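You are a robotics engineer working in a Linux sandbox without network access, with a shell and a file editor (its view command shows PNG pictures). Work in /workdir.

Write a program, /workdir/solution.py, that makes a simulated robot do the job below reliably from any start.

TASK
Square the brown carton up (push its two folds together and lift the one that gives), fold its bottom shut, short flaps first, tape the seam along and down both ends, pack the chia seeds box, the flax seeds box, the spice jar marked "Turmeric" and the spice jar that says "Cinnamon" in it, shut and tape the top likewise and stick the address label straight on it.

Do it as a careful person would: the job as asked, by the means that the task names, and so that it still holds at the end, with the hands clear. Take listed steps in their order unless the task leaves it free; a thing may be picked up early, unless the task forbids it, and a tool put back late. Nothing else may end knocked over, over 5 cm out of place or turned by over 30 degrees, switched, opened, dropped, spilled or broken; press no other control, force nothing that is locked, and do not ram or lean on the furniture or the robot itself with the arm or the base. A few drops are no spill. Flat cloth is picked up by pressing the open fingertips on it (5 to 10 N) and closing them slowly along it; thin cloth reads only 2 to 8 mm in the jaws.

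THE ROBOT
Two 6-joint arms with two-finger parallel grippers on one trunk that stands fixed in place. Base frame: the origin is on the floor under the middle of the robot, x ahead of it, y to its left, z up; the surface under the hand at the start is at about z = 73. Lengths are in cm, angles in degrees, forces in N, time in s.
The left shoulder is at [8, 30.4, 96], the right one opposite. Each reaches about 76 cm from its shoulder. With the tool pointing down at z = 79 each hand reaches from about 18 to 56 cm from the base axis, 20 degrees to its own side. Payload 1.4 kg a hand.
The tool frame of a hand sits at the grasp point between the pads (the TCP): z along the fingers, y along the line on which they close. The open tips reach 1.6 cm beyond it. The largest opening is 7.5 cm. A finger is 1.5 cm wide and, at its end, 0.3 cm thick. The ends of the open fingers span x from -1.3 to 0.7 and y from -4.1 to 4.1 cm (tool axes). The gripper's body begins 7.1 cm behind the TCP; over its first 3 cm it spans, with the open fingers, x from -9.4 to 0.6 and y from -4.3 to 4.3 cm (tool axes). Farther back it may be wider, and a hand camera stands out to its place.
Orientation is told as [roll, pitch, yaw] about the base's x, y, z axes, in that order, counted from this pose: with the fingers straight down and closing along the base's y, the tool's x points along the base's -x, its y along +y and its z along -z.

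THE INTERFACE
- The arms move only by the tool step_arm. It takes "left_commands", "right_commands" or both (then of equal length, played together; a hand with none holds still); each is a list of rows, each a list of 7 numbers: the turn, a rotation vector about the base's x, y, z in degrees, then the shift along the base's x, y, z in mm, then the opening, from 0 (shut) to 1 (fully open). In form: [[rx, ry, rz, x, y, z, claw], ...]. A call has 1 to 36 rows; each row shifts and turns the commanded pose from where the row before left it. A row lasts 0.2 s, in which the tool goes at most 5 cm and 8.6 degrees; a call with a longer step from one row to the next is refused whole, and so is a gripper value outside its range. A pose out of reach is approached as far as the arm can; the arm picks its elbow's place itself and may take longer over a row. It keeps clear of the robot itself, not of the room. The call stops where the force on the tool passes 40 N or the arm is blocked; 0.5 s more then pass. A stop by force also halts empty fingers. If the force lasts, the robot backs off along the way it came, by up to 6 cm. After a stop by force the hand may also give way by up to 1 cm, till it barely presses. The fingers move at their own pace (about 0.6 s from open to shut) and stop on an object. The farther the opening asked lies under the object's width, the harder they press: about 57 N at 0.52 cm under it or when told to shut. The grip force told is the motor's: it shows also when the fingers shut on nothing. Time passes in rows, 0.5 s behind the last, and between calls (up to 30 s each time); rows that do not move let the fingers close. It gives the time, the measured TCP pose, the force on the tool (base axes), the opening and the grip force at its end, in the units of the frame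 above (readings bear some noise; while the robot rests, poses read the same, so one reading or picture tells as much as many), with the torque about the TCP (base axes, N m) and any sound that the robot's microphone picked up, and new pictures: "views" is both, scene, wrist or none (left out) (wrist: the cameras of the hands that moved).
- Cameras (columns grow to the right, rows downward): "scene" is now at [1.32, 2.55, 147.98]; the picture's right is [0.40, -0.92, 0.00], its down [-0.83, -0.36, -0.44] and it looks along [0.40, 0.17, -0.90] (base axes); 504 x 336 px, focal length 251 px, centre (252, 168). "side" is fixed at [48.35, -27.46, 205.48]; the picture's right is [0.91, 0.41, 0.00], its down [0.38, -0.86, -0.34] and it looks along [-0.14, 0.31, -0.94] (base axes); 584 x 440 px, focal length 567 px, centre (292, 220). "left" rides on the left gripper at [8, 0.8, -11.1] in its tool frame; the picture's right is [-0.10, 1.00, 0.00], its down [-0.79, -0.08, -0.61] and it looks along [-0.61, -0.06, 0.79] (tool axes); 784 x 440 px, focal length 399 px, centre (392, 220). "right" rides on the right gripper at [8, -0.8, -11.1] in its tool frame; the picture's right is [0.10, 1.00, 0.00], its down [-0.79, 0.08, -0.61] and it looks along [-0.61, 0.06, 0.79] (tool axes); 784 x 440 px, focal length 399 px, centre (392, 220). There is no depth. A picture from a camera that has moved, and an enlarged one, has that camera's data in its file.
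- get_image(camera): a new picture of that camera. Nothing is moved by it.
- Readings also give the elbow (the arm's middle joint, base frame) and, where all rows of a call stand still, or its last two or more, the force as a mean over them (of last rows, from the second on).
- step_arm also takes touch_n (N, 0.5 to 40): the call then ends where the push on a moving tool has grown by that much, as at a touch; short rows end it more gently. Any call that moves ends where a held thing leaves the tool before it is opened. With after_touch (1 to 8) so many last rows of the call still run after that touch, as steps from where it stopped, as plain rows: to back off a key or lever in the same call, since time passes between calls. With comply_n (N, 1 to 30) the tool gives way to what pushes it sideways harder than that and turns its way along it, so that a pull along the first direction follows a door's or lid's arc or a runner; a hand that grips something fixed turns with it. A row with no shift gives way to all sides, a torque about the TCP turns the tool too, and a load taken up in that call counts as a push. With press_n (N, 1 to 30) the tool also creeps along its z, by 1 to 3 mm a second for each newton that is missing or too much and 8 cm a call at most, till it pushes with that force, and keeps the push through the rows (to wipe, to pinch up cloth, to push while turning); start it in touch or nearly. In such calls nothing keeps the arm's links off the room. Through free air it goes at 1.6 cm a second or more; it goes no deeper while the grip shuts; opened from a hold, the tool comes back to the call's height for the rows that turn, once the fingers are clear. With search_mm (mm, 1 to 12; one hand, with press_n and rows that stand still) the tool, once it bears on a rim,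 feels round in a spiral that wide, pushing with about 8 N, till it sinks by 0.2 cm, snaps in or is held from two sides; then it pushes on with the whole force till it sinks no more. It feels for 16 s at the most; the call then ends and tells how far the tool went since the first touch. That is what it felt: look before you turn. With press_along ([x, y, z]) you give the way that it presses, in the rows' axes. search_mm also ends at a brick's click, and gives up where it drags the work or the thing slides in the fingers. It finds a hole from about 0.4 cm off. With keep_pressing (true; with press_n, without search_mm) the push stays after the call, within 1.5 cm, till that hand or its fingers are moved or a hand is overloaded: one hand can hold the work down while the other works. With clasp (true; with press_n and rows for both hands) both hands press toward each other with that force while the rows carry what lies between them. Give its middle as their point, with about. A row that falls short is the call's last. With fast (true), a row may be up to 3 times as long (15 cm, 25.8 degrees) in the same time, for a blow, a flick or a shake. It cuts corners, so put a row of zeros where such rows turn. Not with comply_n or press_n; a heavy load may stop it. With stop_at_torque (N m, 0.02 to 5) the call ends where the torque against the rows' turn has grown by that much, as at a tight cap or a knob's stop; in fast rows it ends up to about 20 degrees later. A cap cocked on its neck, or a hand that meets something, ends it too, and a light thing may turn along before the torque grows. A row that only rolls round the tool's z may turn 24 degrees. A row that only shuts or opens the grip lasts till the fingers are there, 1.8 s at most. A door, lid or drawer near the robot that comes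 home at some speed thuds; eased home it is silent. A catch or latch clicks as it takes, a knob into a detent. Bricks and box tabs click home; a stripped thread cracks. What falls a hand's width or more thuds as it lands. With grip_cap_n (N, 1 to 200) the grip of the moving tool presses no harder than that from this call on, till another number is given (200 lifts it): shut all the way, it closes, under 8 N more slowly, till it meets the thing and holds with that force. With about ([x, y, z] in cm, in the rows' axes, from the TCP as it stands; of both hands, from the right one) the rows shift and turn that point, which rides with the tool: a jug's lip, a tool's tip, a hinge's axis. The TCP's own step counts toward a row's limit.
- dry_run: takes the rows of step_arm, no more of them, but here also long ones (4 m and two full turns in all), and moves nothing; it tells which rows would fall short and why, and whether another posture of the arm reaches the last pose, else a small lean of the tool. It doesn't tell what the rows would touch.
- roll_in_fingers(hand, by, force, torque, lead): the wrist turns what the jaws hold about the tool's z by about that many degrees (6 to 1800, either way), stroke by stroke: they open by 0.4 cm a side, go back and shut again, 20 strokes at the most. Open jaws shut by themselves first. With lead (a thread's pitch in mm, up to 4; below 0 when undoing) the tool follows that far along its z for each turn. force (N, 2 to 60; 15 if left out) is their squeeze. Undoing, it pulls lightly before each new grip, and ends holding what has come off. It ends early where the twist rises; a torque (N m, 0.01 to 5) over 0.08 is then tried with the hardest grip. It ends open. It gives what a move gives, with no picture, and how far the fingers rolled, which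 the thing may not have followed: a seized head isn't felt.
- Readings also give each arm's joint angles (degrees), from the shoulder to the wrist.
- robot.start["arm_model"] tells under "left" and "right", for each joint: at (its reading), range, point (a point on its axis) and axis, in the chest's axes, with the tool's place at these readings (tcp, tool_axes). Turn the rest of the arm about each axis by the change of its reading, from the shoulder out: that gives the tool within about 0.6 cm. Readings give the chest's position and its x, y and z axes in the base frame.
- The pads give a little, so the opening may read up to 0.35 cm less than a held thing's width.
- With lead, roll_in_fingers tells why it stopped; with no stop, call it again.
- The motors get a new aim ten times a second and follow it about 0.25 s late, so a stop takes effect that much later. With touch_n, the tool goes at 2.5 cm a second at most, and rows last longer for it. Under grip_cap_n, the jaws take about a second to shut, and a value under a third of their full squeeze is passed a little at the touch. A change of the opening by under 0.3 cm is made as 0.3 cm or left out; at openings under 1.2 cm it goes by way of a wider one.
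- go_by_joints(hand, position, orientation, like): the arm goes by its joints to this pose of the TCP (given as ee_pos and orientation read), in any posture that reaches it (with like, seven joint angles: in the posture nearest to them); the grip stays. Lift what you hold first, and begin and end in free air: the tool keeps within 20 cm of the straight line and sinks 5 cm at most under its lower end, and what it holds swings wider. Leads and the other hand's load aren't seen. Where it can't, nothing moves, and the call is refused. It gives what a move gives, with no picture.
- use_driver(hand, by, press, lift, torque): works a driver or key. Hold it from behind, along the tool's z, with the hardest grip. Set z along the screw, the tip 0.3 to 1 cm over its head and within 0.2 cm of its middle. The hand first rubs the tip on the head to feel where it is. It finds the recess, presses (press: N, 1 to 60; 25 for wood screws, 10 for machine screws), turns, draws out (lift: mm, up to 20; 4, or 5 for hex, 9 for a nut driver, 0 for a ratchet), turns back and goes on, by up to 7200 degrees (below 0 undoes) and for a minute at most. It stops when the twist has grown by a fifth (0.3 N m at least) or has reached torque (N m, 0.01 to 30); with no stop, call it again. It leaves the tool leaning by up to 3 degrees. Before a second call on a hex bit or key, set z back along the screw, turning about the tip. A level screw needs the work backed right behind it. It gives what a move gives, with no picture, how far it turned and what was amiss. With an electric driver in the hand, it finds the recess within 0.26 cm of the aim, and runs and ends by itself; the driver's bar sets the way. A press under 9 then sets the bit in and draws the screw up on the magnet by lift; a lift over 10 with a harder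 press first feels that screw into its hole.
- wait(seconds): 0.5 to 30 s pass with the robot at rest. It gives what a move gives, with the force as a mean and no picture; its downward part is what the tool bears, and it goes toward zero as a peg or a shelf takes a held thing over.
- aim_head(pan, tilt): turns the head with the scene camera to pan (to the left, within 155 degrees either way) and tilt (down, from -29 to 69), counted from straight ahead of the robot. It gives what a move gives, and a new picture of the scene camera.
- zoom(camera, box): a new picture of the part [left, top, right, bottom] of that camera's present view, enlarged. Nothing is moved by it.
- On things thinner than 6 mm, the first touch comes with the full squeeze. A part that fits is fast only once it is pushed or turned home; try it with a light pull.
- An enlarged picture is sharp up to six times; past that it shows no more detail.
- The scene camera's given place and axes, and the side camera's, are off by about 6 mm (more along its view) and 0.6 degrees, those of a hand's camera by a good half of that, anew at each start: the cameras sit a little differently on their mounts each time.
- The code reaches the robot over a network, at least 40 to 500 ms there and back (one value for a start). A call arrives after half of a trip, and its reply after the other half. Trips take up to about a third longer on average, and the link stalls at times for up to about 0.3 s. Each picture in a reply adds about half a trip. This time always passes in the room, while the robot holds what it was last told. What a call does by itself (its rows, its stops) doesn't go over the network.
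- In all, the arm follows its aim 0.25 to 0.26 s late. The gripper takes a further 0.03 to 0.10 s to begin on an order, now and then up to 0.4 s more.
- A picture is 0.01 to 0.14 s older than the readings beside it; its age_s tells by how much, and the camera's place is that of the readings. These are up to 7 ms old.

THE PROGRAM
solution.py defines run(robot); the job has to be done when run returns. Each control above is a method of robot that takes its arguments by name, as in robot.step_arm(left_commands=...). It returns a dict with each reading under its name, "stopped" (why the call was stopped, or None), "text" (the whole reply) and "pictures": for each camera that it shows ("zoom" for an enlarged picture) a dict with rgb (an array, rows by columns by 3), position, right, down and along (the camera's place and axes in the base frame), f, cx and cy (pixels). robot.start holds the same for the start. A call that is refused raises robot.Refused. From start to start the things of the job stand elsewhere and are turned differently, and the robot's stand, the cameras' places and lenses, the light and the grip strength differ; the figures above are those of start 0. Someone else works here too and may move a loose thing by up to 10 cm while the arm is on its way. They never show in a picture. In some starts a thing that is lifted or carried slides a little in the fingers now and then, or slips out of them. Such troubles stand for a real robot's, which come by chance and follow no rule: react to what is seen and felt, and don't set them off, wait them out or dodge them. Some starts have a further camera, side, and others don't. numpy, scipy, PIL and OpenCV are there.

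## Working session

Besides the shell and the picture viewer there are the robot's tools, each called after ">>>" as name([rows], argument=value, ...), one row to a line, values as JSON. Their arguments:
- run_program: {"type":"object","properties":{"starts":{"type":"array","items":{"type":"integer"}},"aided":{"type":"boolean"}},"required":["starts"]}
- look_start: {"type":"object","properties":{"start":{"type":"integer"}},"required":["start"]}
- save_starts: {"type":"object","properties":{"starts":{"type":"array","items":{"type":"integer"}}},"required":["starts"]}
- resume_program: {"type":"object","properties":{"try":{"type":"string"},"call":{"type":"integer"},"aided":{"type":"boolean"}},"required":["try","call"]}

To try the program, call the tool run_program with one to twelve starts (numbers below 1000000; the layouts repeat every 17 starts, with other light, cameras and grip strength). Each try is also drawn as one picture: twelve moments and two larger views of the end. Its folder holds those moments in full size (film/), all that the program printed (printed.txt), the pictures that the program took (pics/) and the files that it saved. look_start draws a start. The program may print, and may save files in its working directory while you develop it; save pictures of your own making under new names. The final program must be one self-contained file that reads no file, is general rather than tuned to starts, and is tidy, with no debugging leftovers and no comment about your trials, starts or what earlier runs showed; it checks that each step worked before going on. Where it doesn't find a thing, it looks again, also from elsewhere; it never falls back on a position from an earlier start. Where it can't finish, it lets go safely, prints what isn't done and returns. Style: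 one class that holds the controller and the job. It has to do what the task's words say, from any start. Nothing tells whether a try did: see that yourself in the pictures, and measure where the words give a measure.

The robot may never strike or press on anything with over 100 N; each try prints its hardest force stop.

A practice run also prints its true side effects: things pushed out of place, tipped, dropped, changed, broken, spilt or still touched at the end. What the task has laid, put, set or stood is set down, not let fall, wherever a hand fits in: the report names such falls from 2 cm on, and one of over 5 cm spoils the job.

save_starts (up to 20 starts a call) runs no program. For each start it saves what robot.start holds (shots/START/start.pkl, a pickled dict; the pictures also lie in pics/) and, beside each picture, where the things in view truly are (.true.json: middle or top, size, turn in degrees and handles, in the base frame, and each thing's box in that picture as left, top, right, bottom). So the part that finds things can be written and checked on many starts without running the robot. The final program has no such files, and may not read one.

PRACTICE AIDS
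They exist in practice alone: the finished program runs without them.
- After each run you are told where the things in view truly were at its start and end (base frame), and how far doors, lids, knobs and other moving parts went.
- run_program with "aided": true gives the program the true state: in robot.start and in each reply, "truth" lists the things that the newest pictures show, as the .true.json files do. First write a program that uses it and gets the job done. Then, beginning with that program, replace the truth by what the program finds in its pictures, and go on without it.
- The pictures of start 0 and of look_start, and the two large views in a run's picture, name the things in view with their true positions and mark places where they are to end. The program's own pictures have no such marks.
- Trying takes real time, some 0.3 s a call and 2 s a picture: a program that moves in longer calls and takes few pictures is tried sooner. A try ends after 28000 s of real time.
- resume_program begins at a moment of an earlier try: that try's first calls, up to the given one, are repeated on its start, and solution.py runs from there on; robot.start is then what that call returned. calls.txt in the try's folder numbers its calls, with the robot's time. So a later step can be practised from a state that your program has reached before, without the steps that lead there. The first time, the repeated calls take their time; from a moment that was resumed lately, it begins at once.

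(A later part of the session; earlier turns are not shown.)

```bash
cd /workdir && cat src/a_geometry.py src/b_models.py
```

```text
"""Squares up a flat carton, tapes its bottom, packs it, tapes its top and labels it.

Lengths are in cm, angles in degrees and forces in N. Poses are 4 x 4 matrices in the base frame.
"""
import copy
import itertools
import math

import cv2
import numpy as np
from scipy.optimize import least_squares
from scipy.spatial.transform import Rotation

X, Y, Z = np.eye(3)
SIDE = {'left': 1, 'right': -1}
OTHER = {'left': 'right', 'right': 'left'}
TABLE = 73.0

# ---------------------------------------------------------------- the arms

LOWER = np.array([-148., -88, 2, -88, 2, -118])
UPPER = np.array([173., 118, 175, 88, 178, 118])
STIFFNESS = np.array([80., 80, 80, 10, 10, 10]) * 100 * math.pi / 180  # N cm per degree
DOWN = np.diag([-1., 1, -1])
FULL_OPENING = 7.5
TIP = 1.6  # from the TCP to the fingers' ends

# Balls that fill a finger (x, z, radius; the tip first) and the rest of a hand (x, y, z, radius).
FINGER_BALLS = np.array([
    (-.55, 1.45, .15), (.45, 1.45, .15), (-1.6, .3, .3), (.3, .3, .35), (-2.6, -.9, .45), (.1, -.9, .5),
    (-3.7, -2.1, .6), (-.2, -2.3, .8), (-4.9, -3.4, .8), (-.7, -4.2, 1.3), (-6.6, -5.1, 1.), (-.8, -5.8, 1.4),
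    (-8.4, -6.2, 1.1), (-3.4, -4.8, 1.4), (-5.3, -5.7, 1.4)])
HAND_BALLS = np.array(
    [(x, y, -7.4, 1.3) for x in (-8.1, -5.6, -3.2, -.7) for y in (-3, 0, 3)]
    + [(-4.4, 0, -11, 3.), (-4.4, 0, -14, 3.), (-8, 0, -10, 1.6)]
    + [(x, 0, -12.3, .6) for x in (0, 2, 4, 6)] + [(8.6, 0, -12, 1.9)])


class Trouble(Exception):
    """A step did not work out."""


def unit(v):
    v = np.asarray(v, float)
    return v / np.linalg.norm(v, axis=-1, keepdims=True)


def sin(angle):
    return np.sin(np.radians(angle))


def cos(angle):
    return np.cos(np.radians(angle))


def wrap(angle, period=360):
    return (angle + period / 2) % period - period / 2


def pose(rotation=np.eye(3), position=(0, 0, 0)):
    rotation, position = np.asarray(rotation, float), np.asarray(position, float)
    result = np.zeros(np.broadcast_shapes(rotation.shape[:-2], position.shape[:-1]) + (4, 4))
    result[..., :3, :3], result[..., :3, 3], result[..., 3, 3] = rotation, position, 1
    return result


def shift(offset):
    return pose(position=offset)


def spin(vector):
    """The rotation matrices of rotation vectors."""
    vector = np.asarray(vector, float)
    return Rotation.from_rotvec(vector.reshape(-1, 3), degrees=True).as_matrix().reshape(vector.shape + (3,))


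def turn(axis, angle, about=(0, 0, 0)):
    rotation = spin(np.multiply.outer(angle, axis))
    return pose(rotation, about - rotation @ np.asarray(about, float))


def standing(x, y, yaw, z=TABLE):
    return shift(np.stack(np.broadcast_arrays(x, y, z), -1)) @ turn(Z, yaw)


def yaw_of(frame):
    return np.degrees(np.arctan2(frame[..., 1, 0], frame[..., 0, 0]))


def apply(frame, points):
    """Points (n, 3) or one point, taken from a frame (or many) to its parent."""
    points = np.asarray(points, float)
    if points.ndim == 1:
        return frame[..., :3, :3] @ points + frame[..., :3, 3]
    return points @ np.swapaxes(frame[..., :3, :3], -1, -2) + frame[..., None, :3, 3]


def between(first, second):
    """The rotation vectors that turn the first poses into the second."""
    change = second[..., :3, :3] @ np.swapaxes(first[..., :3, :3], -1, -2)
    return Rotation.from_matrix(change.reshape(-1, 3, 3)).as_rotvec(degrees=True).reshape(change.shape[:-1])


def tool(along, camera_side, tip):
    """The pose of a hand whose fingers point along a direction and end at a point."""
    z = unit(along)
    y = unit(np.cross(z, camera_side))
    return pose(np.stack(np.broadcast_arrays(np.cross(y, z), y, z), -1), tip - TIP * z)


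def pushing(frame, force, at=TIP * Z, torque=0):
    """A waypoint at which a hand exerts a force at a point of its own."""
    return frame, np.r_[force, np.cross(frame[:3, :3] @ at, force) + torque]


def grid(*ranges):
    """All combinations of the values, as one array for each range."""
    return [values.ravel() for values in np.meshgrid(*ranges, indexing='ij')]


def forward(hand, angles):
    """The tool's pose, and a point on each joint's axis and the axis itself."""
    side = SIDE[hand]
    q1, q2, q3, q4, q5, q6 = np.moveaxis(np.asarray(angles, float), -1, 0)[..., None]
    out = cos(q1) * X - side * sin(q1) * Y
    across = np.cross(Z, out)

    def pitched(angle):
        return cos(angle) * out + sin(angle) * Z

    base = np.array([6, 30 * side, 96]) + 0 * out
    shoulder = base + 2 * out
    elbow = shoulder + 26.4 * pitched(90 - q2)
    wrist = elbow + 24.5 * pitched(90 - q2 - q3) + 6 * pitched(180 - q2 - q3)
    link, up = pitched(90 - q2 - q3 - q4), pitched(180 - q2 - q3 - q4)
    swivel = wrist + 7.4 * link
    z = sin(q5) * link - side * cos(q5) * across
    x = -cos(q6) * up + side * sin(q6) * np.cross(z, up)
    frame = pose(np.stack([x, np.cross(z, x), z], -1), swivel + 16.63 * z + 4.4 * x)
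    points = np.stack([base, shoulder, elbow, wrist, swivel, swivel], -2)
    axes = np.stack([-side * Z + 0 * out, across, across, across, side * up, -side * z], -2)
    return frame, points, axes


def inverse(hand, frame):
    """Joint angles for tool poses, and by how many cm the arm could still stretch."""
    side = SIDE[hand]
    x, z = frame[..., :3, 0], frame[..., :3, 2]
    swivel = frame[..., :3, 3] - 16.63 * z - 4.4 * x - (6, 30 * side, 96)
    out = unit(swivel * (1, 1, 0))
    across = np.cross(Z, out)
    sideways = (z * across).sum(-1)
    link = unit(z - across * sideways[..., None] + 1e-9 * out)
    wrist = swivel - 7.4 * link
    radius, height = (wrist * out).sum(-1) - 2, wrist[..., 2]
    span, forearm = np.hypot(radius, height), math.hypot(24.5, 6)
    upper = np.arctan2(height, radius) + np.arccos(np.clip((26.4**2 + span**2 - forearm**2) / (52.8 * span), -1, 1))
    lower = np.arctan2(height - 26.4 * np.sin(upper), radius - 26.4 * np.cos(upper)) - math.atan2(6, 24.5)
    under = np.cross(across, link)
    angles = np.degrees(np.stack([
        -side * np.arctan2(out[..., 1], out[..., 0]), math.pi / 2 - upper, upper - lower,
        lower - np.arctan2(link[..., 2], (link * out).sum(-1)),
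        math.pi / 2 + side * np.arcsin(np.clip(sideways, -1, 1)),
        -side * np.arctan2((x * np.cross(z, under)).sum(-1), (x * under).sum(-1))], -1))
    angles[..., 3] = wrap(angles[..., 3])
    return angles, 26.4 + forearm - span


def joint_torques(hand, angles, wrench):
    """The joints' torques (N cm) for a force and a torque about the TCP."""
    frame, points, axes = forward(hand, angles)
    lever = frame[..., None, :3, 3] - points
    return (axes * (np.cross(lever, wrench[..., None, :3]) + wrench[..., None, 3:])).sum(-1)


def own_weight(hand, angles):
    """The torques (N m) of the arm's weight on its joints."""
    frame, points, axes = forward(hand, angles)
    centres = np.stack([points[..., 1:3, :].mean(-2), points[..., 2:4, :].mean(-2), points[..., 3:5, :].mean(-2),
                        apply(frame, (-3.5, 0, -10))], -2)
    borne = np.array([[0, 0, 0, 0], [1, 1, 1, 1], [0, 1, 1, 1], [0, 0, 1, 1], [0, 0, 0, 1], [0, 0, 0, 1]])
    lever = (borne * (.144, .096, .07, .085))[..., None] * (centres[..., None, :, :] - points[..., None, :])
    return (axes * np.cross(lever.sum(-2), -Z)).sum(-1)


def hand_balls(opening, load=np.zeros((0, 4))):
    """Centres, in the tool's frame, and radii of balls that fill a hand and its load, the fingertips first."""
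    balls = np.vstack([[(x, side * r, z, r) for x, z, r in FINGER_BALLS for side in (1, -1)], HAND_BALLS, load])
    sides = np.r_[[.5, -.5] * len(FINGER_BALLS), np.zeros(len(HAND_BALLS) + len(load))]
    return balls[:, :3] + np.multiply.outer(opening, np.outer(sides, Y)), balls[:, 3]


def arm_balls(hand, angles, opening, load):
    """Centres and radii of balls that fill an arm: fingertips first, then hand, load and links."""
    frame, points, axes = forward(hand, angles)
    local, sizes = hand_balls(opening, load)
    shoulder, elbow, wrist, swivel = (points[..., k, :] for k in (1, 2, 3, 4))
    crook = elbow + unit(np.cross(wrist - elbow, axes[..., 1, :]) + .245 * (wrist - elbow)) * 5
    links = [swivel, swivel + 5 * SIDE[hand] * axes[..., 4, :]]
    links += [wrist + (crook - wrist) * t for t in (0, .2, .4, .6, .8, 1)]
    links += [elbow + (shoulder - elbow) * t for t in (0, .25, .5, .75, 1)]
    radii = [3.6, 4, 4.2, 4.2, 4.2, 4.2, 4.4, 4.8, 5.5, 4.6, 4.6, 4.8, 6.5]
    return np.concatenate([apply(frame, local), np.stack(links, -2)], -2), np.r_[sizes, radii]


def box(frame, low, high):
    """A box as (pose of its centre, half sizes)."""
    low, high = np.asarray(low, float), np.asarray(high, float)
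    return frame @ shift((low + high) / 2), abs(high - low) / 2


def box_distance(points, solid):
    """How far points lie from a box; a moving box has a pose for each row of points."""
    frame, half = solid
    beyond = abs((points - frame[..., None, :3, 3]) @ frame[..., :3, :3]) - half
    return np.linalg.norm(np.maximum(beyond, 0), axis=-1) + np.minimum(beyond.max(-1), 0)


def corners(solid):
    return apply(solid[0], np.array(list(itertools.product((-1, 1), repeat=3))) * solid[1])


# ---------------------------------------------------------------- pictures

def project(picture, points):
    """Column and row at which points show, counted from the first pixel's centre."""
    offset = np.asarray(points, float) - picture['position']
    depth = offset @ picture['along']
    return np.stack([picture['cx'] - .5 + picture['f'] * (offset @ picture['right']) / depth,
                     picture['cy'] - .5 + picture['f'] * (offset @ picture['down']) / depth], -1)


def rays(picture, pixels):
    pixels = (np.asarray(pixels, float) + .5 - (picture['cx'], picture['cy'])) / picture['f']
    return picture['along'] + pixels[..., :1] * picture['right'] + pixels[..., 1:] * picture['down']


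def on_level(picture, pixels, height):
    """The points at a height that show at these pixels."""
    ray = rays(picture, pixels)
    return picture['position'] + ray * ((height - picture['position'][2]) / ray[..., 2])[..., None]


def camera_pose(picture):
    return pose(np.stack([picture['right'], picture['down'], picture['along']], -1), picture['position'])


def seen_from(picture, frame):
    return dict(picture, right=frame[:3, 0], down=frame[:3, 1], along=frame[:3, 2], position=frame[:3, 3])


def sample(image, pixels):
    pixels = pixels.astype(np.float32)
    return cv2.remap(image, pixels[..., 0], pixels[..., 1], cv2.INTER_LINEAR)


# ---------------------------------------------------------------- the carton

# Inner measures of the carton; its frame has x along the long walls and z along the tube.
LENGTH, WIDTH, HEIGHT, BOARD, FLAP = 18., 13., 9.6, .35, 6.5
NEAR, RIGHT, FAR, LEFT = range(4)


def wall_frames(carton):
    """A frame in the middle of each wall's inner face, with x along the wall and y pointing inwards."""
    lean = WIDTH * np.array([cos(carton['skew']), sin(carton['skew']), 0])
    first, second = np.array([(-LENGTH / 2, -WIDTH / 2, 0), (LENGTH / 2, -WIDTH / 2, 0)])
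    middles = (first + second) / 2, second + lean / 2, (first + second) / 2 + lean, first + lean / 2
    headings = 0, carton['skew'], 180, carton['skew'] + 180
    return [carton['frame'] @ shift(middle) @ turn(Z, heading) for middle, heading in zip(middles, headings)]


def flap_frame(carton, wall, angle, end=1):
    """A frame in the middle of a flap's crease, with z along the flap and y off its inner face."""
    crease = HEIGHT / 2 - BOARD * (wall % 2)
    return wall_frames(carton)[wall] @ turn(Y, 90 - 90 * end) @ shift(crease * Z) @ turn(X, -np.asarray(angle))


def carton_panels(carton):
    panels = {}
    for wall, frame in enumerate(wall_frames(carton)):
        half, crease = (WIDTH if wall % 2 else LENGTH) / 2, HEIGHT / 2 - BOARD * (wall % 2)
        panels['wall', wall] = box(frame, (-half, -BOARD, -crease), (half, 0, crease))
        for name, end in (('upper', 1), ('lower', -1)):
            panels[name, wall] = box(flap_frame(carton, wall, carton[name][wall], end),
                                     (.2 - half, -BOARD, 0), (half - .2, 0, FLAP))
    return panels


def moving_panels(cartons):
    """The panels of a carton that passes through several states, each with one pose for each state."""
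    states = [carton_panels(carton) for carton in cartons]
    return {name: (np.array([state[name][0] for state in states]), half) for name, (_, half) in states[0].items()}


def lying_carton(x, y, yaw, skew):
    """The carton on its front wall, whose middle is at x, y."""
    frame = standing(x, y, yaw, TABLE + BOARD + WIDTH / 2) @ turn(X, 90)
    return {'frame': frame, 'skew': skew, 'upper': np.zeros(4), 'lower': np.zeros(4)}


def outline(solids):
    """Boxes as a model to fit: their edges and themselves."""
    solids = list(solids)
    return np.concatenate([box_edges(solid) for solid in solids]), solids


def drum(frame, radius, low, high):
    """A cylinder round a frame's z as a model to fit."""
    edges = np.concatenate([ring_edges(frame, z * Z, radius) for z in (low, high)])
    half = .97 * radius * np.array([cos(22.5), sin(22.5)])
    return edges, [box(frame @ turn(Z, angle), (*-half, low), (*half, high)) for angle in (0, 45, 90, 135)]


def joined(*models):
    return np.concatenate([edges for edges, _ in models]), [solid for _, solids in models for solid in solids]



# ---------------------------------------------------------------- the other things

TRAY_SIZE, TRAY_FLOOR = (24., 35.), TABLE + .5
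PACKET_SIZE, JAR_RADIUS, GOODS_HEIGHT = (5.6, 3.6), 2.15, 7.4
LABEL_SIZE, LABEL_LEVEL = (9., 5.8), TRAY_FLOOR + 7.5
# The tape gun lies on its side, with x towards its nose; it tapes with its -y ahead.
GUN_LEVEL, GUN_WEIGHT = TRAY_FLOOR + 2.9, 4.5
ROLL, ROLLER = np.array([3.7, .7, 0]), np.array([14.2, -5.22, 0])


def slab(frame, size, height):
    return box(frame, (-size[0] / 2, -size[1] / 2, 0), (size[0] / 2, size[1] / 2, height))


def tray_model(values):
    return outline([slab(standing(*values), TRAY_SIZE, .9)])


def packet_model(values):
    return outline([slab(standing(*values, TRAY_FLOOR), np.subtract(PACKET_SIZE, .2), GOODS_HEIGHT - .1)])


def jar_model(values):
    frame = standing(*values[:2], 0, TRAY_FLOOR)
    return joined(drum(frame, JAR_RADIUS, .1, 4.6), drum(frame, 1.95, 5.5, 7.3))


def feeder_model(values):
    """The label, whose free end points along x, and the feeder under it."""
    frame = standing(*values, LABEL_LEVEL)
    return outline([slab(frame, LABEL_SIZE, .02), box(frame, (-9.75, -6, -7.5), (2.05, 6, 0))])


def gun_model(frame):
    return joined(drum(frame @ shift(ROLL), 5.42, -2.43, 2.43), drum(frame @ shift(ROLL), 3.85, -2.45, 2.45),
                  drum(frame @ shift(ROLLER), 1., -2.68, 2.68), outline([box(frame, (-15.25, -3, -1.4), (-2.4, -1, 1.4))]))


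def gun_solids(frame):
    return [box(frame, (-1.7, -4.8, -2.9), (9.2, 6.2, 2.9)), box(frame, (-15.3, -3, -1.4), (-1.7, -1, 1.4)),
            box(frame, (8, -6.3, -2.9), (15.3, 0, 2.9))]


def lying_gun_model(values):
    return gun_model(standing(*values, GUN_LEVEL))


# For each thing: the level of its top, the top's tones against the tray's, its model and the turns to try.
THINGS = {
    'label': (LABEL_LEVEL, (.2, .12, -.02), feeder_model, range(0, 360, 15)),
    'chia seeds box': (TRAY_FLOOR + GOODS_HEIGHT, (-.3, .3, -.33), packet_model, range(0, 180, 15)),
    'flax seeds box': (TRAY_FLOOR + GOODS_HEIGHT, (.2, .13, .01), packet_model, range(0, 180, 15)),
    'turmeric jar': (TRAY_FLOOR + 7.3, (-.32, -1.4, .55), jar_model, [0]),
    'cinnamon jar': (TRAY_FLOOR + 7.3, (-.8, -.52, -.03), jar_model, [0])}
```

```bash
cd /workdir && cat src/c_control.py src/d_capture.py
```

```text
class CartonPacker:
    """Controls the two arms and does the job."""

    def __init__(self, robot):
        self.robot = robot
        self.reading = robot.start
        self.random = np.random.default_rng(0)
        self.heard = ''
        # What the calibration finds: the joints' offsets and give under load, and how bases and cameras sit.
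        self.errors = {hand: np.zeros(10) for hand in SIDE}
        self.base_error = {hand: np.eye(4) for hand in SIDE}
        self.mount_error = {hand: np.eye(4) for hand in SIDE}
        self.head_error = np.eye(4)
        self.head = None
        # What each arm was last told: as the controller knows it, and as pose and wrench in the room.
        self.told = {hand: self.read_pose(hand) for hand in SIDE}
        self.aim = {hand: (self.hand_pose(hand), np.zeros(6)) for hand in SIDE}
        self.opening = {hand: self.reading[hand + '_gripper_width'] for hand in SIDE}
        self.load = {hand: None for hand in SIDE}
        # Obstacles by name, each a list of boxes.
        self.solids = {
            'table': [box(np.eye(4), (10, -120, 50), (150, 120, TABLE))],
            'robot': [box(np.eye(4), (-30, -43, 80), (15, 43, 89.5)), box(np.eye(4), (-14, -5, 88), (0, 5, 145)),
                      box(np.eye(4), (-14, -11, 139), (7, 11, 160))],
            'room': [box(np.eye(4), (-30, 68, 50), (150, 120, 200)), box(np.eye(4), (80, -120, 50), (150, 120, 200))],
            'unknown': [box(np.eye(4), (10, -120, 50), (150, 120, 83)), box(np.eye(4), (62, -12, 50), (99, 60, 105))]}
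        self.carton = None
        self.things = {}
        self.wood = None
        self.table_edge = None

    # ------------------------------------------------------------ readings and kinematics

    def call(self, name, **arguments):
        reply = getattr(self.robot, name)(**arguments)
        if 'left_ee_pos' in reply:
            self.reading = reply
        self.heard += ''.join(line for line in reply['text'].splitlines() if line.startswith('heard'))
        return reply

    def read_pose(self, hand):
        rotation = Rotation.from_euler('xyz', self.reading[hand + '_orientation'], degrees=True).as_matrix()
        return pose(rotation @ DOWN, self.reading[hand + '_ee_pos'])

    @staticmethod
    def joint_error(hand, angles, errors):
        return errors[:6] + np.r_[0, errors[6:10], 0] * own_weight(hand, angles)

    def hand_angles(self, hand):
        angles = inverse(hand, self.read_pose(hand))[0]
        return angles + self.joint_error(hand, angles, self.errors[hand])

    def pose_at(self, hand, angles):
        return self.base_error[hand] @ forward(hand, angles)[0]

    def hand_pose(self, hand):
        """Where the hand truly is."""
        return self.pose_at(hand, self.hand_angles(hand))

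    def fingertip(self, hand):
        return apply(self.hand_pose(hand), TIP * Z)

    def width(self, hand):
        return self.reading[hand + '_gripper_width']

    def solve(self, hand, frames):
        """True joint angles for poses, and their margin to the limits and to full stretch in degrees."""
        angles, slack = inverse(hand, np.linalg.inv(self.base_error[hand]) @ frames)
        read = angles - self.errors[hand][:6]
        margin = np.minimum(read - LOWER - (0, 0, 0, 0, 6, 0), UPPER - (0, 0, 0, 0, 6, 0) - read).min(-1)
        return angles, np.minimum(margin, 8 * slack)

    def aimed_angles(self, hand):
        return self.solve(hand, self.aim[hand][0])[0]

    # ------------------------------------------------------------ keeping clear

    def balls(self, hand, angles=None, opening=None):
        angles = self.aimed_angles(hand) if angles is None else angles
        opening = self.opening[hand] if opening is None else opening
        load = self.load[hand]['balls'] if self.load[hand] else np.zeros((0, 4))
        centres, radii = arm_balls(hand, angles, opening, load)
        return apply(self.base_error[hand], centres), radii

    def obstacles(self, without=()):
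        solids = dict(self.solids)
        if self.carton and 'carton' not in without:
            solids.update({name: [panel] for name, panel in carton_panels(self.carton).items()})
        return [solid for name, group in solids.items() if name not in without for solid in group]

    def clearance(self, hand, angles, obstacles, opening=None, tips=0, other=None):
        """The room around an arm in each posture; so many balls from each fingertip up do not count.

        other holds the other arm's balls, as it stands if left out; () leaves that arm out.
        """
        centres, radii = self.balls(hand, angles, opening)
        centres, radii = centres[..., 2 * tips:, :], radii[2 * tips:]
        room = np.full(centres.shape[:-2], 9.)
        flat = centres.reshape(-1, 3)
        low, high = flat.min(0) - 9, flat.max(0) + 9
        for solid in obstacles:
            extent = corners(solid).reshape(-1, 3)
            if (extent.max(0) > low).all() and (extent.min(0) < high).all():
                room = np.minimum(room, (box_distance(centres[..., :-2, :], solid) - radii[:-2]).min(-1))
        other = self.balls(OTHER[hand]) if other is None else other
        own = (centres[..., -4:, :], radii[-4:] - .5)
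        pairs = [(centres[..., :-13, :], radii[:-13], *own)] + ([(centres, radii, *other)] if other else [])
        for mine, my_radii, theirs, their_radii in pairs:
            square = ((mine**2).sum(-1)[..., :, None] + (theirs**2).sum(-1)[..., None, :]
                      - 2 * mine @ np.swapaxes(theirs, -1, -2))
            gaps = np.sqrt(np.maximum(square, 0)) - my_radii[:, None] - their_radii
            room = np.minimum(room, gaps.min((-1, -2)) - .5)
        return room

    def rate(self, hand, candidates, obstacles, **options):
        """How comfortably the arm passes each row of poses: below 0 it cannot, 1 is ample."""
        angles, margin = self.solve(hand, candidates)
        jump = abs(np.diff(angles, axis=1)).max((1, 2), initial=0)
        rating = np.minimum(np.minimum((margin.min(1) - 1) / 8, (100 - jump) / 20), 1.)
        hopeful = np.flatnonzero(rating > -.5)
        for part in np.array_split(hopeful, len(hopeful) * candidates.shape[1] // 1500 + 1):
            if len(part):
                room = self.clearance(hand, angles[part], obstacles, **options).min(1)
                rating[part] = np.minimum(rating[part], room / 1.2)
        return rating

    def best(self, what, rating, cost=0):
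        """The index of the best of the rated ways to do something."""
        if rating.max() <= -.15:
            raise Trouble('found no way to ' + what)
        return int(np.argmax(np.where(rating > min(.2, rating.max() - .05), rating - cost, -np.inf)))

    def choose(self, what, hand, candidates, obstacles, cost=0, **options):
        return candidates[self.best(what, self.rate(hand, candidates, obstacles, **options), cost)]

    def along(self, hand, frames, opening=None):
        """An arm's balls at each of some poses."""
        return self.balls(hand, self.solve(hand, frames)[0], opening)

    def plan(self, hand, start, goal, obstacles):
        """Joint angles at the corners of a free way (two trees of postures grown towards each other)."""
        weights = np.array([.7, .7, .6, .4, .35, .25])
        ends = np.array([start, goal])
        end_room = self.clearance(hand, ends, obstacles) - .25

        def free(a, b):
            steps = int(np.linalg.norm((b - a) * weights) / 1.2) + 2
            way = a + (b - a) * np.linspace(0, 1, steps)[:, None]
            from_ends = np.linalg.norm((way[:, None] - ends) * weights, axis=-1)
            needed = np.minimum((end_room + .12 * np.maximum(from_ends - 2, 0)).min(1), 2.5)
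            return (self.clearance(hand, way, obstacles) >= needed).all()

        way = [start, goal] if free(start, goal) else None
        trees = [[[start]], [[goal]]]
        low, high = LOWER + self.errors[hand][:6] + 8, UPPER + self.errors[hand][:6] - 8
        for attempt in range(1500):
            if way:
                break
            grown, met = trees[attempt % 2], trees[1 - attempt % 2]
            spread = self.random.uniform(8, 50)
            wish = start + (goal - start) * self.random.uniform() + self.random.normal(0, spread, 6) + (0, -10, 0, 0, 0, 0)
            wish = np.clip(wish, low + (0, 0, 15, 0, 8, 0), high - (0, 0, 0, 0, 8, 0))
            branch = min(grown, key=lambda b: np.linalg.norm((b[-1] - wish) * weights))
            wish = branch[-1] + (wish - branch[-1]) * min(1, 35 / np.linalg.norm((wish - branch[-1]) * weights))
            if free(branch[-1], wish):
                grown.append(branch + [wish])
                for twig in sorted(met, key=lambda b: np.linalg.norm((b[-1] - wish) * weights))[:2]:
                    if free(wish, twig[-1]):
                        way = (grown[-1] + twig[::-1])[::-1 if attempt % 2 else 1]
                        break
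        if not way:
            raise Trouble(f'found no free way for the {hand} arm')
        for _ in range(12 if len(way) > 2 else 0):
            a, b = np.sort(self.random.uniform(-.5, len(way) - .5, 2)).clip(0, len(way) - 1)
            first, last = (way[int(t)] + (way[math.ceil(t)] - way[int(t)]) * (t % 1) for t in (a, b))
            if math.ceil(b) - int(a) > 1 and free(first, last):
                way = way[:math.ceil(a)] + [first, last] + way[int(b) + 1:]
        return way

    # ------------------------------------------------------------ moving

    def follow(self, ways, step=2., hold=1, openings=None, **options):
        """Leads hands through waypoints, each a pose or (pose, wrench that the hand exerts about its TCP).

        The joints are soft, so a wrench is made by aiming each joint as far beyond its place as it will give.
        """
        traces = {hand: [self.aim[hand]] for hand in ways}
        for waypoints in zip(*ways.values()):
            legs, count = {}, 1
            for hand, waypoint in zip(ways, waypoints):
                first, pushed = traces[hand][-1]
                last, push = waypoint if isinstance(waypoint, tuple) else (waypoint, np.zeros(6))
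                turned, moved = between(first, last), last[:3, 3] - first[:3, 3]
                legs[hand] = first, pushed, turned, moved, push - pushed
                effort = np.linalg.norm((push - pushed) * (1, 1, 1, .05, .05, .05))
                count = max(count, math.ceil(np.linalg.norm(moved) / step + effort / 2.5 - 1e-6),
                            math.ceil(np.linalg.norm(turned) / min(7, 3 + 2 * step) + effort / 5 - 1e-6))
            for hand, (first, pushed, turned, moved, more) in legs.items():
                traces[hand] += [(pose(spin(turned * t) @ first[:3, :3], first[:3, 3] + moved * t), pushed + more * t)
                                 for t in np.arange(1, count + 1) / count]
        self.opening.update(openings or {})
        targets = {hand: self.commands(hand, trace[1:] + trace[-1:] * hold) for hand, trace in traces.items()}
        reply = self.send(targets, options)
        self.aim.update({hand: trace[-1] for hand, trace in traces.items()})
        return reply

    def commands(self, hand, trace):
        """The poses to tell the controller so that the hand takes the poses and exerts the wrenches."""
        frames, wrenches = np.array([t[0] for t in trace]), np.array([t[1] for t in trace])
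        angles, margin = self.solve(hand, frames)
        if margin.min() < -10:
            raise Trouble(f'the {hand} arm cannot reach that far')
        if self.load[hand]:
            lift = self.load[hand]['weight'] * Z
            wrenches[:, :3] += lift
            wrenches[:, 3:] += np.cross(frames[:, :3, :3] @ self.load[hand]['centre'], lift)
        angles = angles + joint_torques(hand, angles, wrenches) / STIFFNESS \
            - self.joint_error(hand, angles, self.errors[hand])
        return forward(hand, np.clip(angles, LOWER + (.5, .5, 16, .5, 2, .5), UPPER - (.5, .5, .5, .5, 2, .5)))[0]

    def send(self, targets, options):
        """Turns the poses into rows and plays them."""
        moves = {}
        for hand, frames in targets.items():
            before = np.concatenate([self.told[hand][None], frames[:-1]])
            moves[hand] = np.hstack([between(before, frames), 10 * (frames - before)[:, :3, 3]])
        splits = np.max([np.maximum(np.linalg.norm(move[:, :3], axis=1) / 8.4, np.linalg.norm(move[:, 3:], axis=1) / 49)
                         for move in moves.values()], 0).astype(int) + 1
        rows = {hand: [[*row, min(1., self.opening[hand] / FULL_OPENING)]
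                       for row in np.repeat(move / splits[:, None], splits, 0).round(5).tolist()]
                for hand, move in moves.items()}
        total = int(splits.sum())
        for part in np.array_split(np.arange(total), math.ceil(total / 36)):
            reply = self.call('step_arm', **{hand + '_commands': rows[hand][part[0]:part[-1] + 1] for hand in rows},
                              **options)
            if reply['stopped'] or 'out of reach' in reply['text']:
                for hand in rows:
                    self.told[hand], self.aim[hand] = self.read_pose(hand), (self.hand_pose(hand), np.zeros(6))
                raise Trouble('an arm was stopped: ' + str(reply['stopped'] or 'out of reach'))
        self.told.update({hand: frames[-1] for hand, frames in targets.items()})
        return reply

    def move(self, hand, *waypoints, opening=None, **options):
        return self.follow({hand: waypoints}, openings=None if opening is None else {hand: opening}, **options)

    def grip(self, hand, opening, hold=3, **options):
        return self.move(hand, self.aim[hand], opening=opening, hold=hold, **options)

    def travel(self, hand, goal, opening=None, without=(), **options):
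        """Takes a hand to a pose round all that is in its way."""
        if opening is not None and abs(opening - self.opening[hand]) > .05:
            self.grip(hand, opening, hold=1)
        angles = self.solve(hand, goal)[0]
        way = self.plan(hand, self.aimed_angles(hand), angles, self.obstacles(without))
        frames = []
        for a, b in zip(way, way[1:]):
            fine = self.pose_at(hand, a + (b - a) * np.linspace(0, 1, 12)[:, None])
            count = max(np.linalg.norm(np.diff(fine[:, :3, 3], axis=0), axis=1).sum() / 3.4,
                        np.linalg.norm(between(fine[:-1], fine[1:]), axis=1).sum() / 6, abs(b - a).max() / 7)
            if count > .01:
                speeds = np.r_[.5, np.ones(math.ceil(count) - 1), .5]
                frames += list(self.pose_at(hand, a + (b - a) * (np.cumsum(speeds) / speeds.sum())[:, None]))
        return self.move(hand, *frames, goal, step=4.5, **options)

    def park(self, *hands):
        for hand in hands or SIDE:
            goal = standing(20, 55 * SIDE[hand], 60 * SIDE[hand], 100) @ pose(DOWN)
            if not np.allclose(goal, self.aim[hand][0], atol=.01):
                self.travel(hand, goal, hold=0)

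    def photo(self, points, scale=3):
        """An enlarged picture of the head camera that shows the points, put together from tiles of equal exposure."""
        size = np.array(self.head['rgb'].shape[1::-1])
        tile, overlap = size // scale, 3
        pixels = project(self.head, points)
        low, high = np.clip(pixels.min(0), 0, size), np.clip(pixels.max(0), 0, size)
        counts = np.maximum(np.ceil((high - low - overlap) / (tile - overlap)), 1).astype(int)
        extent = np.minimum(counts * (tile - overlap) + overlap, size)
        origin = np.clip((low + high - extent) / 2, 0, size - extent).astype(int)
        image = np.full((*(extent[::-1] * scale), 3), np.nan, np.float32)
        for index in itertools.product(*map(range, counts)):
            corner = np.minimum(index * (tile - overlap), extent - tile)
            part = self.call('zoom', camera='scene', box=np.r_[origin + corner, origin + corner + tile].tolist())
            part = cv2.resize(part['pictures']['zoom']['rgb'], tuple(tile * scale)).astype(np.float32)
            (left, top), (right, bottom) = corner * scale, (corner + tile) * scale
            window = image[top:bottom, left:right]
            shared = (window.max(-1) < 245) & (part.max(-1) < 245)
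            window[:] = part * window[shared].sum(0) / part[shared].sum(0) if shared.sum() > 50 else part
        image *= min(1.6, 235 / np.percentile(image, 99.5))
        picture = dict(self.head, rgb=image.clip(0, 255).astype(np.uint8), f=self.head['f'] * scale,
                       cx=(self.head['cx'] - origin[0]) * scale, cy=(self.head['cy'] - origin[1]) * scale)
        return seen_from(picture, camera_pose(picture) @ self.head_error)

    def overview(self):
        return self.photo(corners(box(np.eye(4), (17, -78, TABLE), (72, 58, TABLE + 4))))

    def hand_views(self, hand, target, count=8):
        """Pictures of the table around a point from the hand's camera in many different postures."""
        n = 6000
        along = unit(self.random.uniform((-.1, -1.2, -1), (1.3, 1.2, -1), (n, 3)))
        tips = target + self.random.uniform((-20, -16, 14), (8, 16, 27), (n, 3))
        frames = tool(along, self.random.normal(size=(n, 3)) * (1, 1, 0), tips)
        eye, gaze = apply(frames, (8, 0, -11)), frames[:, :3, :3] @ unit((-.45, 0, .9))
        spot = eye + gaze * ((TABLE - eye[:, 2]) / np.minimum(gaze[:, 2], -.1))[:, None]
        frames = frames[(gaze[:, 2] < -.68) & (np.linalg.norm(spot - target, axis=1) < 10) & (eye[:, 2] > 94)]
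        angles, margin = self.solve(hand, frames)
        angles = angles[(margin > 8) & (angles[:, 1] > -35) & (angles[:, 2] < 145)]
        angles = angles[self.clearance(hand, angles, self.obstacles()) > 3.5]
        chosen = [0]
        while len(chosen) < count:
            apart = np.linalg.norm((angles[:, None] - angles[chosen]) * (1, 1, 1, 1, 1, .5), axis=-1)
            chosen.append(int(apart.min(1).argmax()))
        views = []
        while chosen:
            nearest = min(chosen, key=lambda k: abs(angles[k] - self.aimed_angles(hand)).max())
            chosen.remove(nearest)
            reply = self.travel(hand, self.pose_at(hand, angles[nearest]), FULL_OPENING, hold=2, views='wrist')
            views.append(dict(reply['pictures'][hand], hand=hand, read=self.read_pose(hand)))
        self.park(hand)
        return views
```

```bash
cd /workdir && cat src/e_calibrate.py src/f_survey.py dev/wrap.py dev/t1.py
```

```text
    def touch_table(self, hand):
        """The joint angles read while the shut fingertips rest on the table, at two bare spots."""
        spots = np.column_stack(grid(np.arange(max(self.table_edge + 3, 28), 58, 1.), np.arange(-40, 5, 1.), [TABLE]))
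        room = np.min([box_distance(spots, solid) for solid in self.obstacles(['table', 'robot', 'room'])], 0)
        spots, touches = spots[room > 1.5], []
        for wish in (30, -18 + 8 * SIDE[hand]), (50, -18 + 8 * SIDE[hand]):
            near = spots[np.linalg.norm(spots[:, :2] - wish, axis=1).argsort()[:120:4]]
            index, roll, lean = grid(np.arange(len(near)), np.arange(0, 360, 45), [0, 20, 35])
            out = unit(near[index] * (1, 1, 0) - (6, 30 * SIDE[hand], 0))
            grips = tool(out * sin(lean)[:, None] - np.outer(cos(lean), Z), out, near[index]) @ turn(Z, roll)
            above, down = self.choose('touch the table', hand, shift([4 * Z, 0 * Z]) @ grips[:, None], self.obstacles(['table']),
                                      index / 30 + lean / 30, opening=0, tips=4)
            self.travel(hand, above, 0, hold=0)
            self.move(hand, shift(Z) @ down, pushing(shift(-.4 * Z) @ down, -2 * Z), step=.6, hold=2)
            self.note('touch', self.fingertip(hand))
            touches.append((hand, inverse(hand, self.read_pose(hand))[0]))
            self.move(hand, above, hold=0)
        self.park(hand)
        return touches

    def calibrate(self, reference, views, touches=()):
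        """Finds the errors of the head camera and of both arms from the table's pattern in all their pictures."""
        per_arm = [1, 1.5, 1.5, 3, 2, 5, .08, .12, .4, .3, 1.2, .6, .5, .6, 1, 0, .45, .45, .45, .35, .35, .35]
        spread = np.array([.7, .7, 1.2, .6, .6, .6] + 2 * per_arm)
        angles = {hand: inverse(hand, np.array([view['read'] for view in views if view['hand'] == hand]))[0]
                  for hand in SIDE}
        mounts = np.array([np.linalg.inv(view['read']) @ camera_pose(view) for view in views])

        def slip(values, about):
            return shift(values[:3] + about) @ pose(spin(values[3:6])) @ shift(-np.array(about))

        def unpack(values):
            values = values * spread
            return slip(values, (0, 0, 0)), {
                hand: (part[:10], slip(part[10:], (6, 30 * SIDE[hand], 92)), slip(part[16:], (8, 0, -11)))
                for hand, part in zip(SIDE, values[6:].reshape(2, -1))}

        def cameras(values):
            head_error, arms = unpack(values)
            hands = [base @ forward(hand, angles[hand] + self.joint_error(hand, angles[hand], errors))[0] @ mount
                     for hand, (errors, base, mount) in arms.items()]
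            return seen_from(reference, camera_pose(reference) @ head_error), np.concatenate(hands) @ mounts

        def lowest_point(values, hand, read):
            errors, base, _ = unpack(values)[1][hand]
            frame = base @ forward(hand, read + self.joint_error(hand, read, errors))[0]
            return corners(box(frame, (-.7, -.3, 0), (.6, .3, TIP)))[:, 2].min() - TABLE

        def misfit(values, tolerance):
            head, eyes = cameras(values)
            way = (eyes[which, :3, :3] @ directions[..., None])[..., 0]
            spots = eyes[which, :3, 3] + way * ((heights - eyes[which, 2, 3]) / way[:, 2])[:, None]
            apart = (firmness @ (spots - on_level(head, targets, heights))[:, :2, None])[..., 0] / pitch
            return np.r_[(apart / (1 + (apart**2).sum(1, keepdims=True) / tolerance**2)**.38).ravel(), values * 1.5,
                         [60 * lowest_point(values, *touch) for touch in touches]]

        values = np.zeros(len(spread))
        for pitch, half, reach in ((.35, 17, 20), (.25, 16, 9), (.14, 18, 6), (.11, 20, 4)):
            head, eyes = cameras(values)
            points = table_grid((12, -62), (82, 26), pitch, TABLE)
            for panel in carton_panels(self.carton).values():
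                over = box_distance(points * (1, 1, 0) + panel[0][2, 3] * Z, panel) < .4
                points[over, 2] = np.maximum(points[over, 2], panel[0][2, 3] + BOARD / 2)
            image = top_view(head, points)
            if pitch < .2:
                raised = abs(self.paleness(image) - .1) > .55
                image[cv2.dilate(raised.astype(np.uint8), np.ones((7, 7))) > 0] = np.nan
            pattern, found = grain(image), []
            for k, view in enumerate(views):
                centres, radii = hand_balls(FULL_OPENING)
                picture = dict(seen_from(view, eyes[k]),
                               balls=(apply(eyes[k] @ np.linalg.inv(mounts[k]), centres), radii * 1.2 + .6))
                image = top_view(picture, points)
                image[np.linalg.norm(points - picture['position'], axis=-1) > 50] = np.nan
                found += [(k, (points[i, j] - eyes[k, :3, 3]) @ eyes[k, :3, :3], points[i, j, 2],
                           project(head, points[i, j] + np.r_[offset * pitch, 0]), firm)
                          for i, j, offset, firm in match_patches(grain(image), pattern, half, reach)]
            if len(found) < 60:
                raise Trouble('the hand cameras show too little of the table')
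            which, directions, heights, targets, firmness = map(np.array, zip(*found))
            for tolerance in (8, 2) if reach > 15 else (1,):
                values = least_squares(misfit, values, args=(tolerance,), ftol=1e-4, max_nfev=25).x
        left_over = np.linalg.norm(misfit(values, 99)[:2 * len(which)].reshape(-1, 2), axis=1) * pitch
        if any(np.median(left_over[(which < len(angles['left'])) == left]) > .15 for left in (True, False)):
            raise Trouble('the pictures of head and hands do not agree')
        self.note('cal', np.median(left_over), values[:6] * spread[:6], np.array([lowest_point(values, *touch) for touch in touches]))
        self.head_error, arms = unpack(values)
        for hand in SIDE:
            self.errors[hand], self.base_error[hand], self.mount_error[hand] = arms[hand]
            self.aim[hand] = self.hand_pose(hand), np.zeros(6)

    def paleness(self, image):
        """0 for the table's wood, about .35 for the carton and 1 for the trays."""
        return (image[..., 1] - self.wood[1]) / .57

    # ------------------------------------------------------------ finding things

    def take_tone_of_wood(self, picture):
        image = top_view(picture, table_grid((24, -70), (72, 45), .5, TABLE))
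        self.wood = np.nanmedian(image[abs(image[..., 1] - np.nanpercentile(image[..., 1], 30)) < .06], 0)

    def find_furniture(self, picture):
        """The trays, the table's near edge and the card that stands behind the goods."""
        points = table_grid((16, -80), (80, 60), .5, TABLE + .3)
        image = top_view(picture, points)
        paleness = self.paleness(image)
        bare = (abs(paleness[:, abs(points[0, :, 1] + 18) < 12] - .1) < .4).mean(1) > .6
        self.table_edge = points[np.flatnonzero(~bare[:50]).max(initial=0) + 1, 0, 0]
        on_table = np.isfinite(paleness) & (points[..., 0] > self.table_edge)
        places = best_places(np.where(on_table, (abs(paleness - .1) > .45) - .5, -.3), points, TRAY_SIZE, 6, 1.5)
        fits = [fit_model([picture], tray_model, place, (1.5, 1.5, 4)) for place in places if 25 < place[0] < 64]
        self.solids['trays'] = []
        for side in (1, -1):
            values, quality = max((fit for fit in fits if side * (fit[0][1] + 18) > 0), key=lambda f: f[1], default=(0, 0))
            if quality < .25:
                raise Trouble('did not find the trays')
            self.solids['trays'] += tray_model(values)[1]
        off_trays = np.min([box_distance(points, tray) for tray in self.solids['trays']], 0) > 1
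        bright = (paleness > .7) & (image[..., 0] > self.wood[0] - .1) & off_trays & (abs(points[..., 1] - 12) < 18)
        bright = cv2.morphologyEx((bright & (points[..., 0] > 50)).astype(np.uint8), cv2.MORPH_OPEN, np.ones((3, 3)))
        foot = points[bright.argmax(0), np.arange(bright.shape[1])][bright.any(0)]
        self.solids['card'] = []
        if len(foot) > 20:
            half = len(foot) // 2
            steps = foot[half:2 * half] - foot[:half]
            slope = np.median(steps[:, 0] / steps[:, 1])
            frame = standing(np.median(foot[:, 0] - slope * foot[:, 1]), 0, -math.degrees(math.atan(slope)))
            self.solids['card'] = [box(frame, (-.5, foot[0, 1] - 3, 0), (25, 50, 30))]

    def find_flat_carton(self, picture):
        self.take_tone_of_wood(picture)
        points = table_grid((18, -60), (76, 20), .4, TABLE + .8)
        paleness = self.paleness(top_view(picture, points))
        evidence = np.where(paleness > .65, -.1, paleness.clip(-.2, .4))
        guesses = [(x - WIDTH / 2 * cos(yaw - half_turn), y - WIDTH / 2 * sin(yaw - half_turn), yaw - half_turn)
                   for x, y, yaw in best_places(evidence, points, (LENGTH + WIDTH, HEIGHT + 2 * FLAP), 2)
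                   for half_turn in (0, 180)]
        values, quality = fit_best([picture], lambda v: outline(carton_panels(lying_carton(*v, 2)).values()), guesses,
                                   (1, 1, 4), keep=2)
        if quality < .2:
            raise Trouble('did not find the carton')
        self.carton = lying_carton(*values, 2)

    def find_gun(self, picture):
        points = table_grid((18, -80), (76, -20), .4, GUN_LEVEL)
        orange = (self.paleness(top_view(picture, points)) < -.6).astype(np.float32)
        (x, y, _), = best_places(orange, points, (11, 11), 1, yaws=[0])
        guesses = [(*(x, y) - apply(turn(Z, yaw), ROLL)[:2], yaw) for yaw in range(-60, 61, 12)]
        values, quality = fit_best([picture], lying_gun_model, guesses, (1.5, 1.5, 5))
        if quality < .35:
            raise Trouble('did not find the tape gun')
        self.things['tape gun'] = values
        self.solids['tape gun'] = gun_solids(standing(*values, GUN_LEVEL))

    def find_thing(self, name, picture):
        """Looks for one of the goods, or for the label, on and around their tray."""
        level, tone, model, yaws = THINGS[name]
        tray = self.solids['trays'][0]
        middle = tray[0][:2, 3]
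        points = table_grid(middle - 28, middle + 28, .5, level)
        off_tray = box_distance(points * (1, 1, 0) + TABLE * Z, tray)
        image = cv2.GaussianBlur(top_view(picture, points), (0, 0), 1.4)
        image -= np.median(image[(off_tray < .1) & (abs(self.paleness(image) - 1) < .3)], 0)
        points, image = points[off_tray < 6], image[off_tray < 6]
        likeness = -.5 * np.nan_to_num(np.linalg.norm((image - tone) * (.4, 1, 2), axis=-1), nan=1)
        others = [solid for other in (*THINGS, 'card') if other != name for solid in self.solids.get(other, [])]
        for solid in others:
            likeness[box_distance(points - Z, solid) < 1] = -1
        points, likeness = points[likeness > -.3], likeness[likeness > -.3]
        if not len(points):
            raise Trouble('did not find the ' + name)
        scores = np.array([scan(picture, model, np.r_[middle, yaw], points - (*middle, level)) for yaw in yaws]) + likeness
        found = []
        for _ in range(4):
            k, i = np.unravel_index(scores.argmax(), scores.shape)
            scores[abs(wrap(np.subtract(yaws, yaws[k]), len(yaws) * 15))[:, None] + 20 * np.linalg.norm(points - points[i], axis=1) < 45] = -9
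            values, quality = fit_model([dict(picture, solids=others)], model, (*points[i, :2], yaws[k]), (.6, .6, 8), (.3, .15, .08))
            found.append((quality + likeness[i], values))
        quality, values = max(found, key=lambda fit: fit[0])
        if quality < .1:
            raise Trouble('did not find the ' + name)
        self.things[name] = values
        self.solids[name] = [slab(standing(*values, TRAY_FLOOR), (4.1, 4.1), 7.3)] if model is jar_model else model(values)[1]

    def survey(self):
        """Looks the table over, calibrates cameras and arms, and finds everything."""
        self.head = self.call('aim_head', pan=-5, tilt=63)['pictures']['scene']
        self.park()
        reference = self.overview()
        self.find_flat_carton(reference)
        target = np.array([42, -18, TABLE])
        views = self.hand_views('left', target) + self.hand_views('right', target)
        self.calibrate(reference, views)
        self.find_all(seen_from(reference, camera_pose(reference) @ self.head_error))
        del self.solids['unknown']
        self.calibrate(reference, views, self.touch_table('left') + self.touch_table('right'))
        self.find_all(self.overview())

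    def find_all(self, picture):
        self.find_flat_carton(picture)
        self.find_furniture(picture)
        self.find_gun(picture)
        for name in THINGS:
            self.find_thing(name, picture)

    def look(self, points, scale=3):
        """A picture of the points from the head that knows what hides them."""
        balls = [self.balls(hand, self.hand_angles(hand), self.width(hand)) for hand in SIDE]
        return dict(self.photo(points, scale), balls=tuple(np.concatenate(part) for part in zip(*balls)))

    def clear_view(self, points):
        """Takes the arms out of the head's sight of the points."""
        for hand in SIDE:
            centres, radii = self.balls(hand)
            if hidden(self.head['position'], points, [], (centres, radii + 1.5)).any():
                self.park(hand)

    def measure_carton(self, reach=2., turned=4., skew=3., flaps=0., clear=True):
        """Corrects the carton's pose, skew and upper flaps, which may be off by so much. Returns how well they fit."""
        carton = self.carton
        points = np.concatenate([corners(panel) for panel in carton_panels(carton).values()])
        middle = points.mean(0)
        if clear:
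            self.clear_view(points)
        picture = self.look(middle + (points - middle) * (1.1 + reach / 15))
        picture['solids'] = [solid for name in (*THINGS, 'tape gun') for solid in self.solids.get(name, [])]

        def changed(values):
            return dict(carton, frame=shift((*values[:2], 0)) @ turn(Z, values[2], middle) @ carton['frame'],
                        skew=carton['skew'] + values[3], upper=carton['upper'] + values[4:])

        def model(values):
            return outline(carton_panels(changed(values)).values())

        steps = np.arange(-2 * reach, 2 * reach + .1, .6)
        offsets = np.column_stack(grid(steps, steps, [0]))
        guesses = []
        for yaw in np.linspace(-2, 2, 2 * int(turned / 2) + 1) * turned:
            scores = scan(picture, model, np.r_[0, 0, yaw, np.zeros(5)], offsets)
            guesses.append((scores.max(), np.r_[offsets[scores.argmax(), :2], yaw, np.zeros(5)]))
        guesses = [guess for _, guess in sorted(guesses, key=lambda guess: -guess[0])[:3]] + [np.zeros(8)]
        spread = np.r_[.8, .8, 3, skew, np.broadcast_to(flaps, 4)] + .01
        values, quality = fit_best([picture], model, guesses, spread, keep=2)
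        self.carton = changed(values)
        return quality
import pickle, base64, zlib, time, traceback
np.set_printoptions(precision=2, suppress=True, linewidth=170)
def pack(o):
    if isinstance(o, dict):
        return {k: (('png', cv2.imencode('.png', v)[1].tobytes()) if k == 'rgb' else pack(v)) for k, v in o.items()}
    return type(o)(pack(v) for v in o) if isinstance(o, (list, tuple)) else o
def unpack(o):
    if isinstance(o, dict):
        return {k: (cv2.imdecode(np.frombuffer(v[1], np.uint8), 1) if k == 'rgb' else unpack(v)) for k, v in o.items()}
    return type(o)(unpack(v) for v in o) if isinstance(o, (list, tuple)) else o
def keep(name, o): pickle.dump(pack(o), open(name + '.pkl', 'wb'))
def fetch(name): return unpack(pickle.load(open(name, 'rb')))
class Dev(CartonPacker):
    def __init__(s, robot):
        super().__init__(robot); s.n = 0; s.truth = robot.start.get('truth', []); s.t0 = time.time()
        if STATE:
            d = unpack(pickle.loads(base64.b64decode(STATE))); d.pop('reading', None); s.__dict__.update(d)
    def call(s, name, **a):
        r = super().call(name, **a); s.n += 1
        if 'truth' in r: s.truth = r['truth']
        if name == 'step_arm' and (r['stopped'] or 'out of reach' in r['text']):
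            print(f'[{s.n}] STOP', [l for l in r['text'].splitlines() if not l.startswith(('left_', 'right_', 'clock', 'chest', 'head'))])
            for h in SIDE:
                if h + '_commands' in a:
                    print('  ', h, 'now', r[h + '_joint angles'], 'F', r[h + '_contact_force'])
                    if s.verbose: print(np.c_[np.arange(1, len(s.sent[h]) + 1), inverse(h, s.sent[h])[0], inverse(h, s.sent[h])[1]].round(0))
        return r
    verbose = False
    def send(s, targets, options):
        s.sent = targets; return super().send(targets, options)
    def state(s):
        d = {k: v for k, v in s.__dict__.items() if k not in ('robot', 'truth', 't0', 'last_rate', 'sent') and not callable(v)}
        d['reading'] = {k: v for k, v in s.reading.items() if k not in ('pictures', 'truth')}
        if d['head']: d['head'] = dict(d['head'], rgb=0 * d['head']['rgb'])
        return d
    def mark(s, tag):
        keep(f'st_{s.n:04d}_{tag}', s.state()); print(f"[{s.n}] {tag} t={s.reading['clock']:.0f} real={time.time()-s.t0:.0f} cpu={time.process_time():.0f}")
    def true(s, name): return [t for t in s.truth if t['name'] == name]
    def tell(s, tag='', look=True):
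        if look: s.call('get_image', camera='scene')
        print(f'[{s.n}]', tag, ' '.join((t['name'][13:].replace('bottom','B').replace('top','T').replace(' flap','').replace(' wall','W').replace(' ','')+'=%.0f'%t['now'] if 'now' in t else f"C={t['centre']} yaw {t['yaw']} tilt {t['tilt']}") for t in sorted(s.truth,key=lambda t:t['name']) if t['name'].startswith('brown') and 'inside' not in t['name'] and ('now' not in t or abs(t['now'])>1.5) and not t['name'].endswith(('back wall','left wall'))))
    def note(s, *a): print('  ', *[('%.2f' % x if isinstance(x, float) else x) for x in a])
    def mine(s, tag='', q=0):
        c = s.carton; f = c['frame']
        print(f"  {tag} q={q:.2f} at {f[:3,3]} yaw {yaw_of(f):.1f} skew {c['skew']:.0f} up {c['upper'].round()}", end=' '); s.tell()
    def best(s, what, rating, cost=0):
        try: k = super().best(what, rating, cost)
        except Trouble:
            if len(rating) == len(s.last_rate[-1]): s.why(2)
            raise
        if (s.verbose or rating[k] < .25) and len(rating) == len(s.last_rate[-1]): print('  ' + what, f'ok {(rating>0).sum()}/{len(rating)}', end=''); s.why(pick=[k])
        return k
    def snap(s, scale=3):
        s.photo(s.carton['frame'][None, :3, 3], scale)
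    def rate(s, hand, candidates, obstacles, **options):
        r = super().rate(hand, candidates, obstacles, **options); s.last_rate = hand, candidates, obstacles, options, r; return r
    def why(s, count=3, pick=None):
        hand, C, obstacles, options, r = s.last_rate
        for k in (np.argsort(-r)[:count] if pick is None else pick):
            a, m = s.solve(hand, C[k]); room = s.clearance(hand, a, obstacles, **options); i = room.argmin(); t = 2 * options.get('tips', 0)
            c, rad = s.balls(hand, a, options.get('opening')); d = np.array([(box_distance(c, o) - rad)[i, t:-2] for o in obstacles]); j, ball = np.unravel_index(d.argmin(), d.shape)
            f = obstacles[j][0]; f = f[i] if f.ndim == 3 else f
            print(f'  why {hand} #{k} {r[k]:.2f}: margin {m.min():.0f}@{m.argmin()} q={a[m.argmin()].round()} jump {abs(np.diff(a,axis=0)).max(initial=0):.0f} room {room.min():.1f}@{i} (solid {d.min():.1f} ball {ball+t}/{len(rad)} at {c[i,ball+t].round()} box {f[:3,3].round()} {obstacles[j][1].round(1)}) z={C[k][i][:3,2]} x={C[k][i][:3,0]}')
def run(robot):
    b = Dev(robot); b.verbose = False
    b.survey(); b.mark('survey'); b.mine('flat')
    b.align_carton(); b.mark('aligned'); b.mine('flat')
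    b.start_opening(); b.mine('started', b.measure_carton(skew=8)); b.mark('started')
    b.overbend(); b.mine('bent', b.measure_carton(skew=8)); b.mark('square')
    b.stand_up((max(39, b.table_edge + 9), -16)); b.mine('stood', b.measure_carton(skew=5, flaps=4)); b.mark('stood')
```

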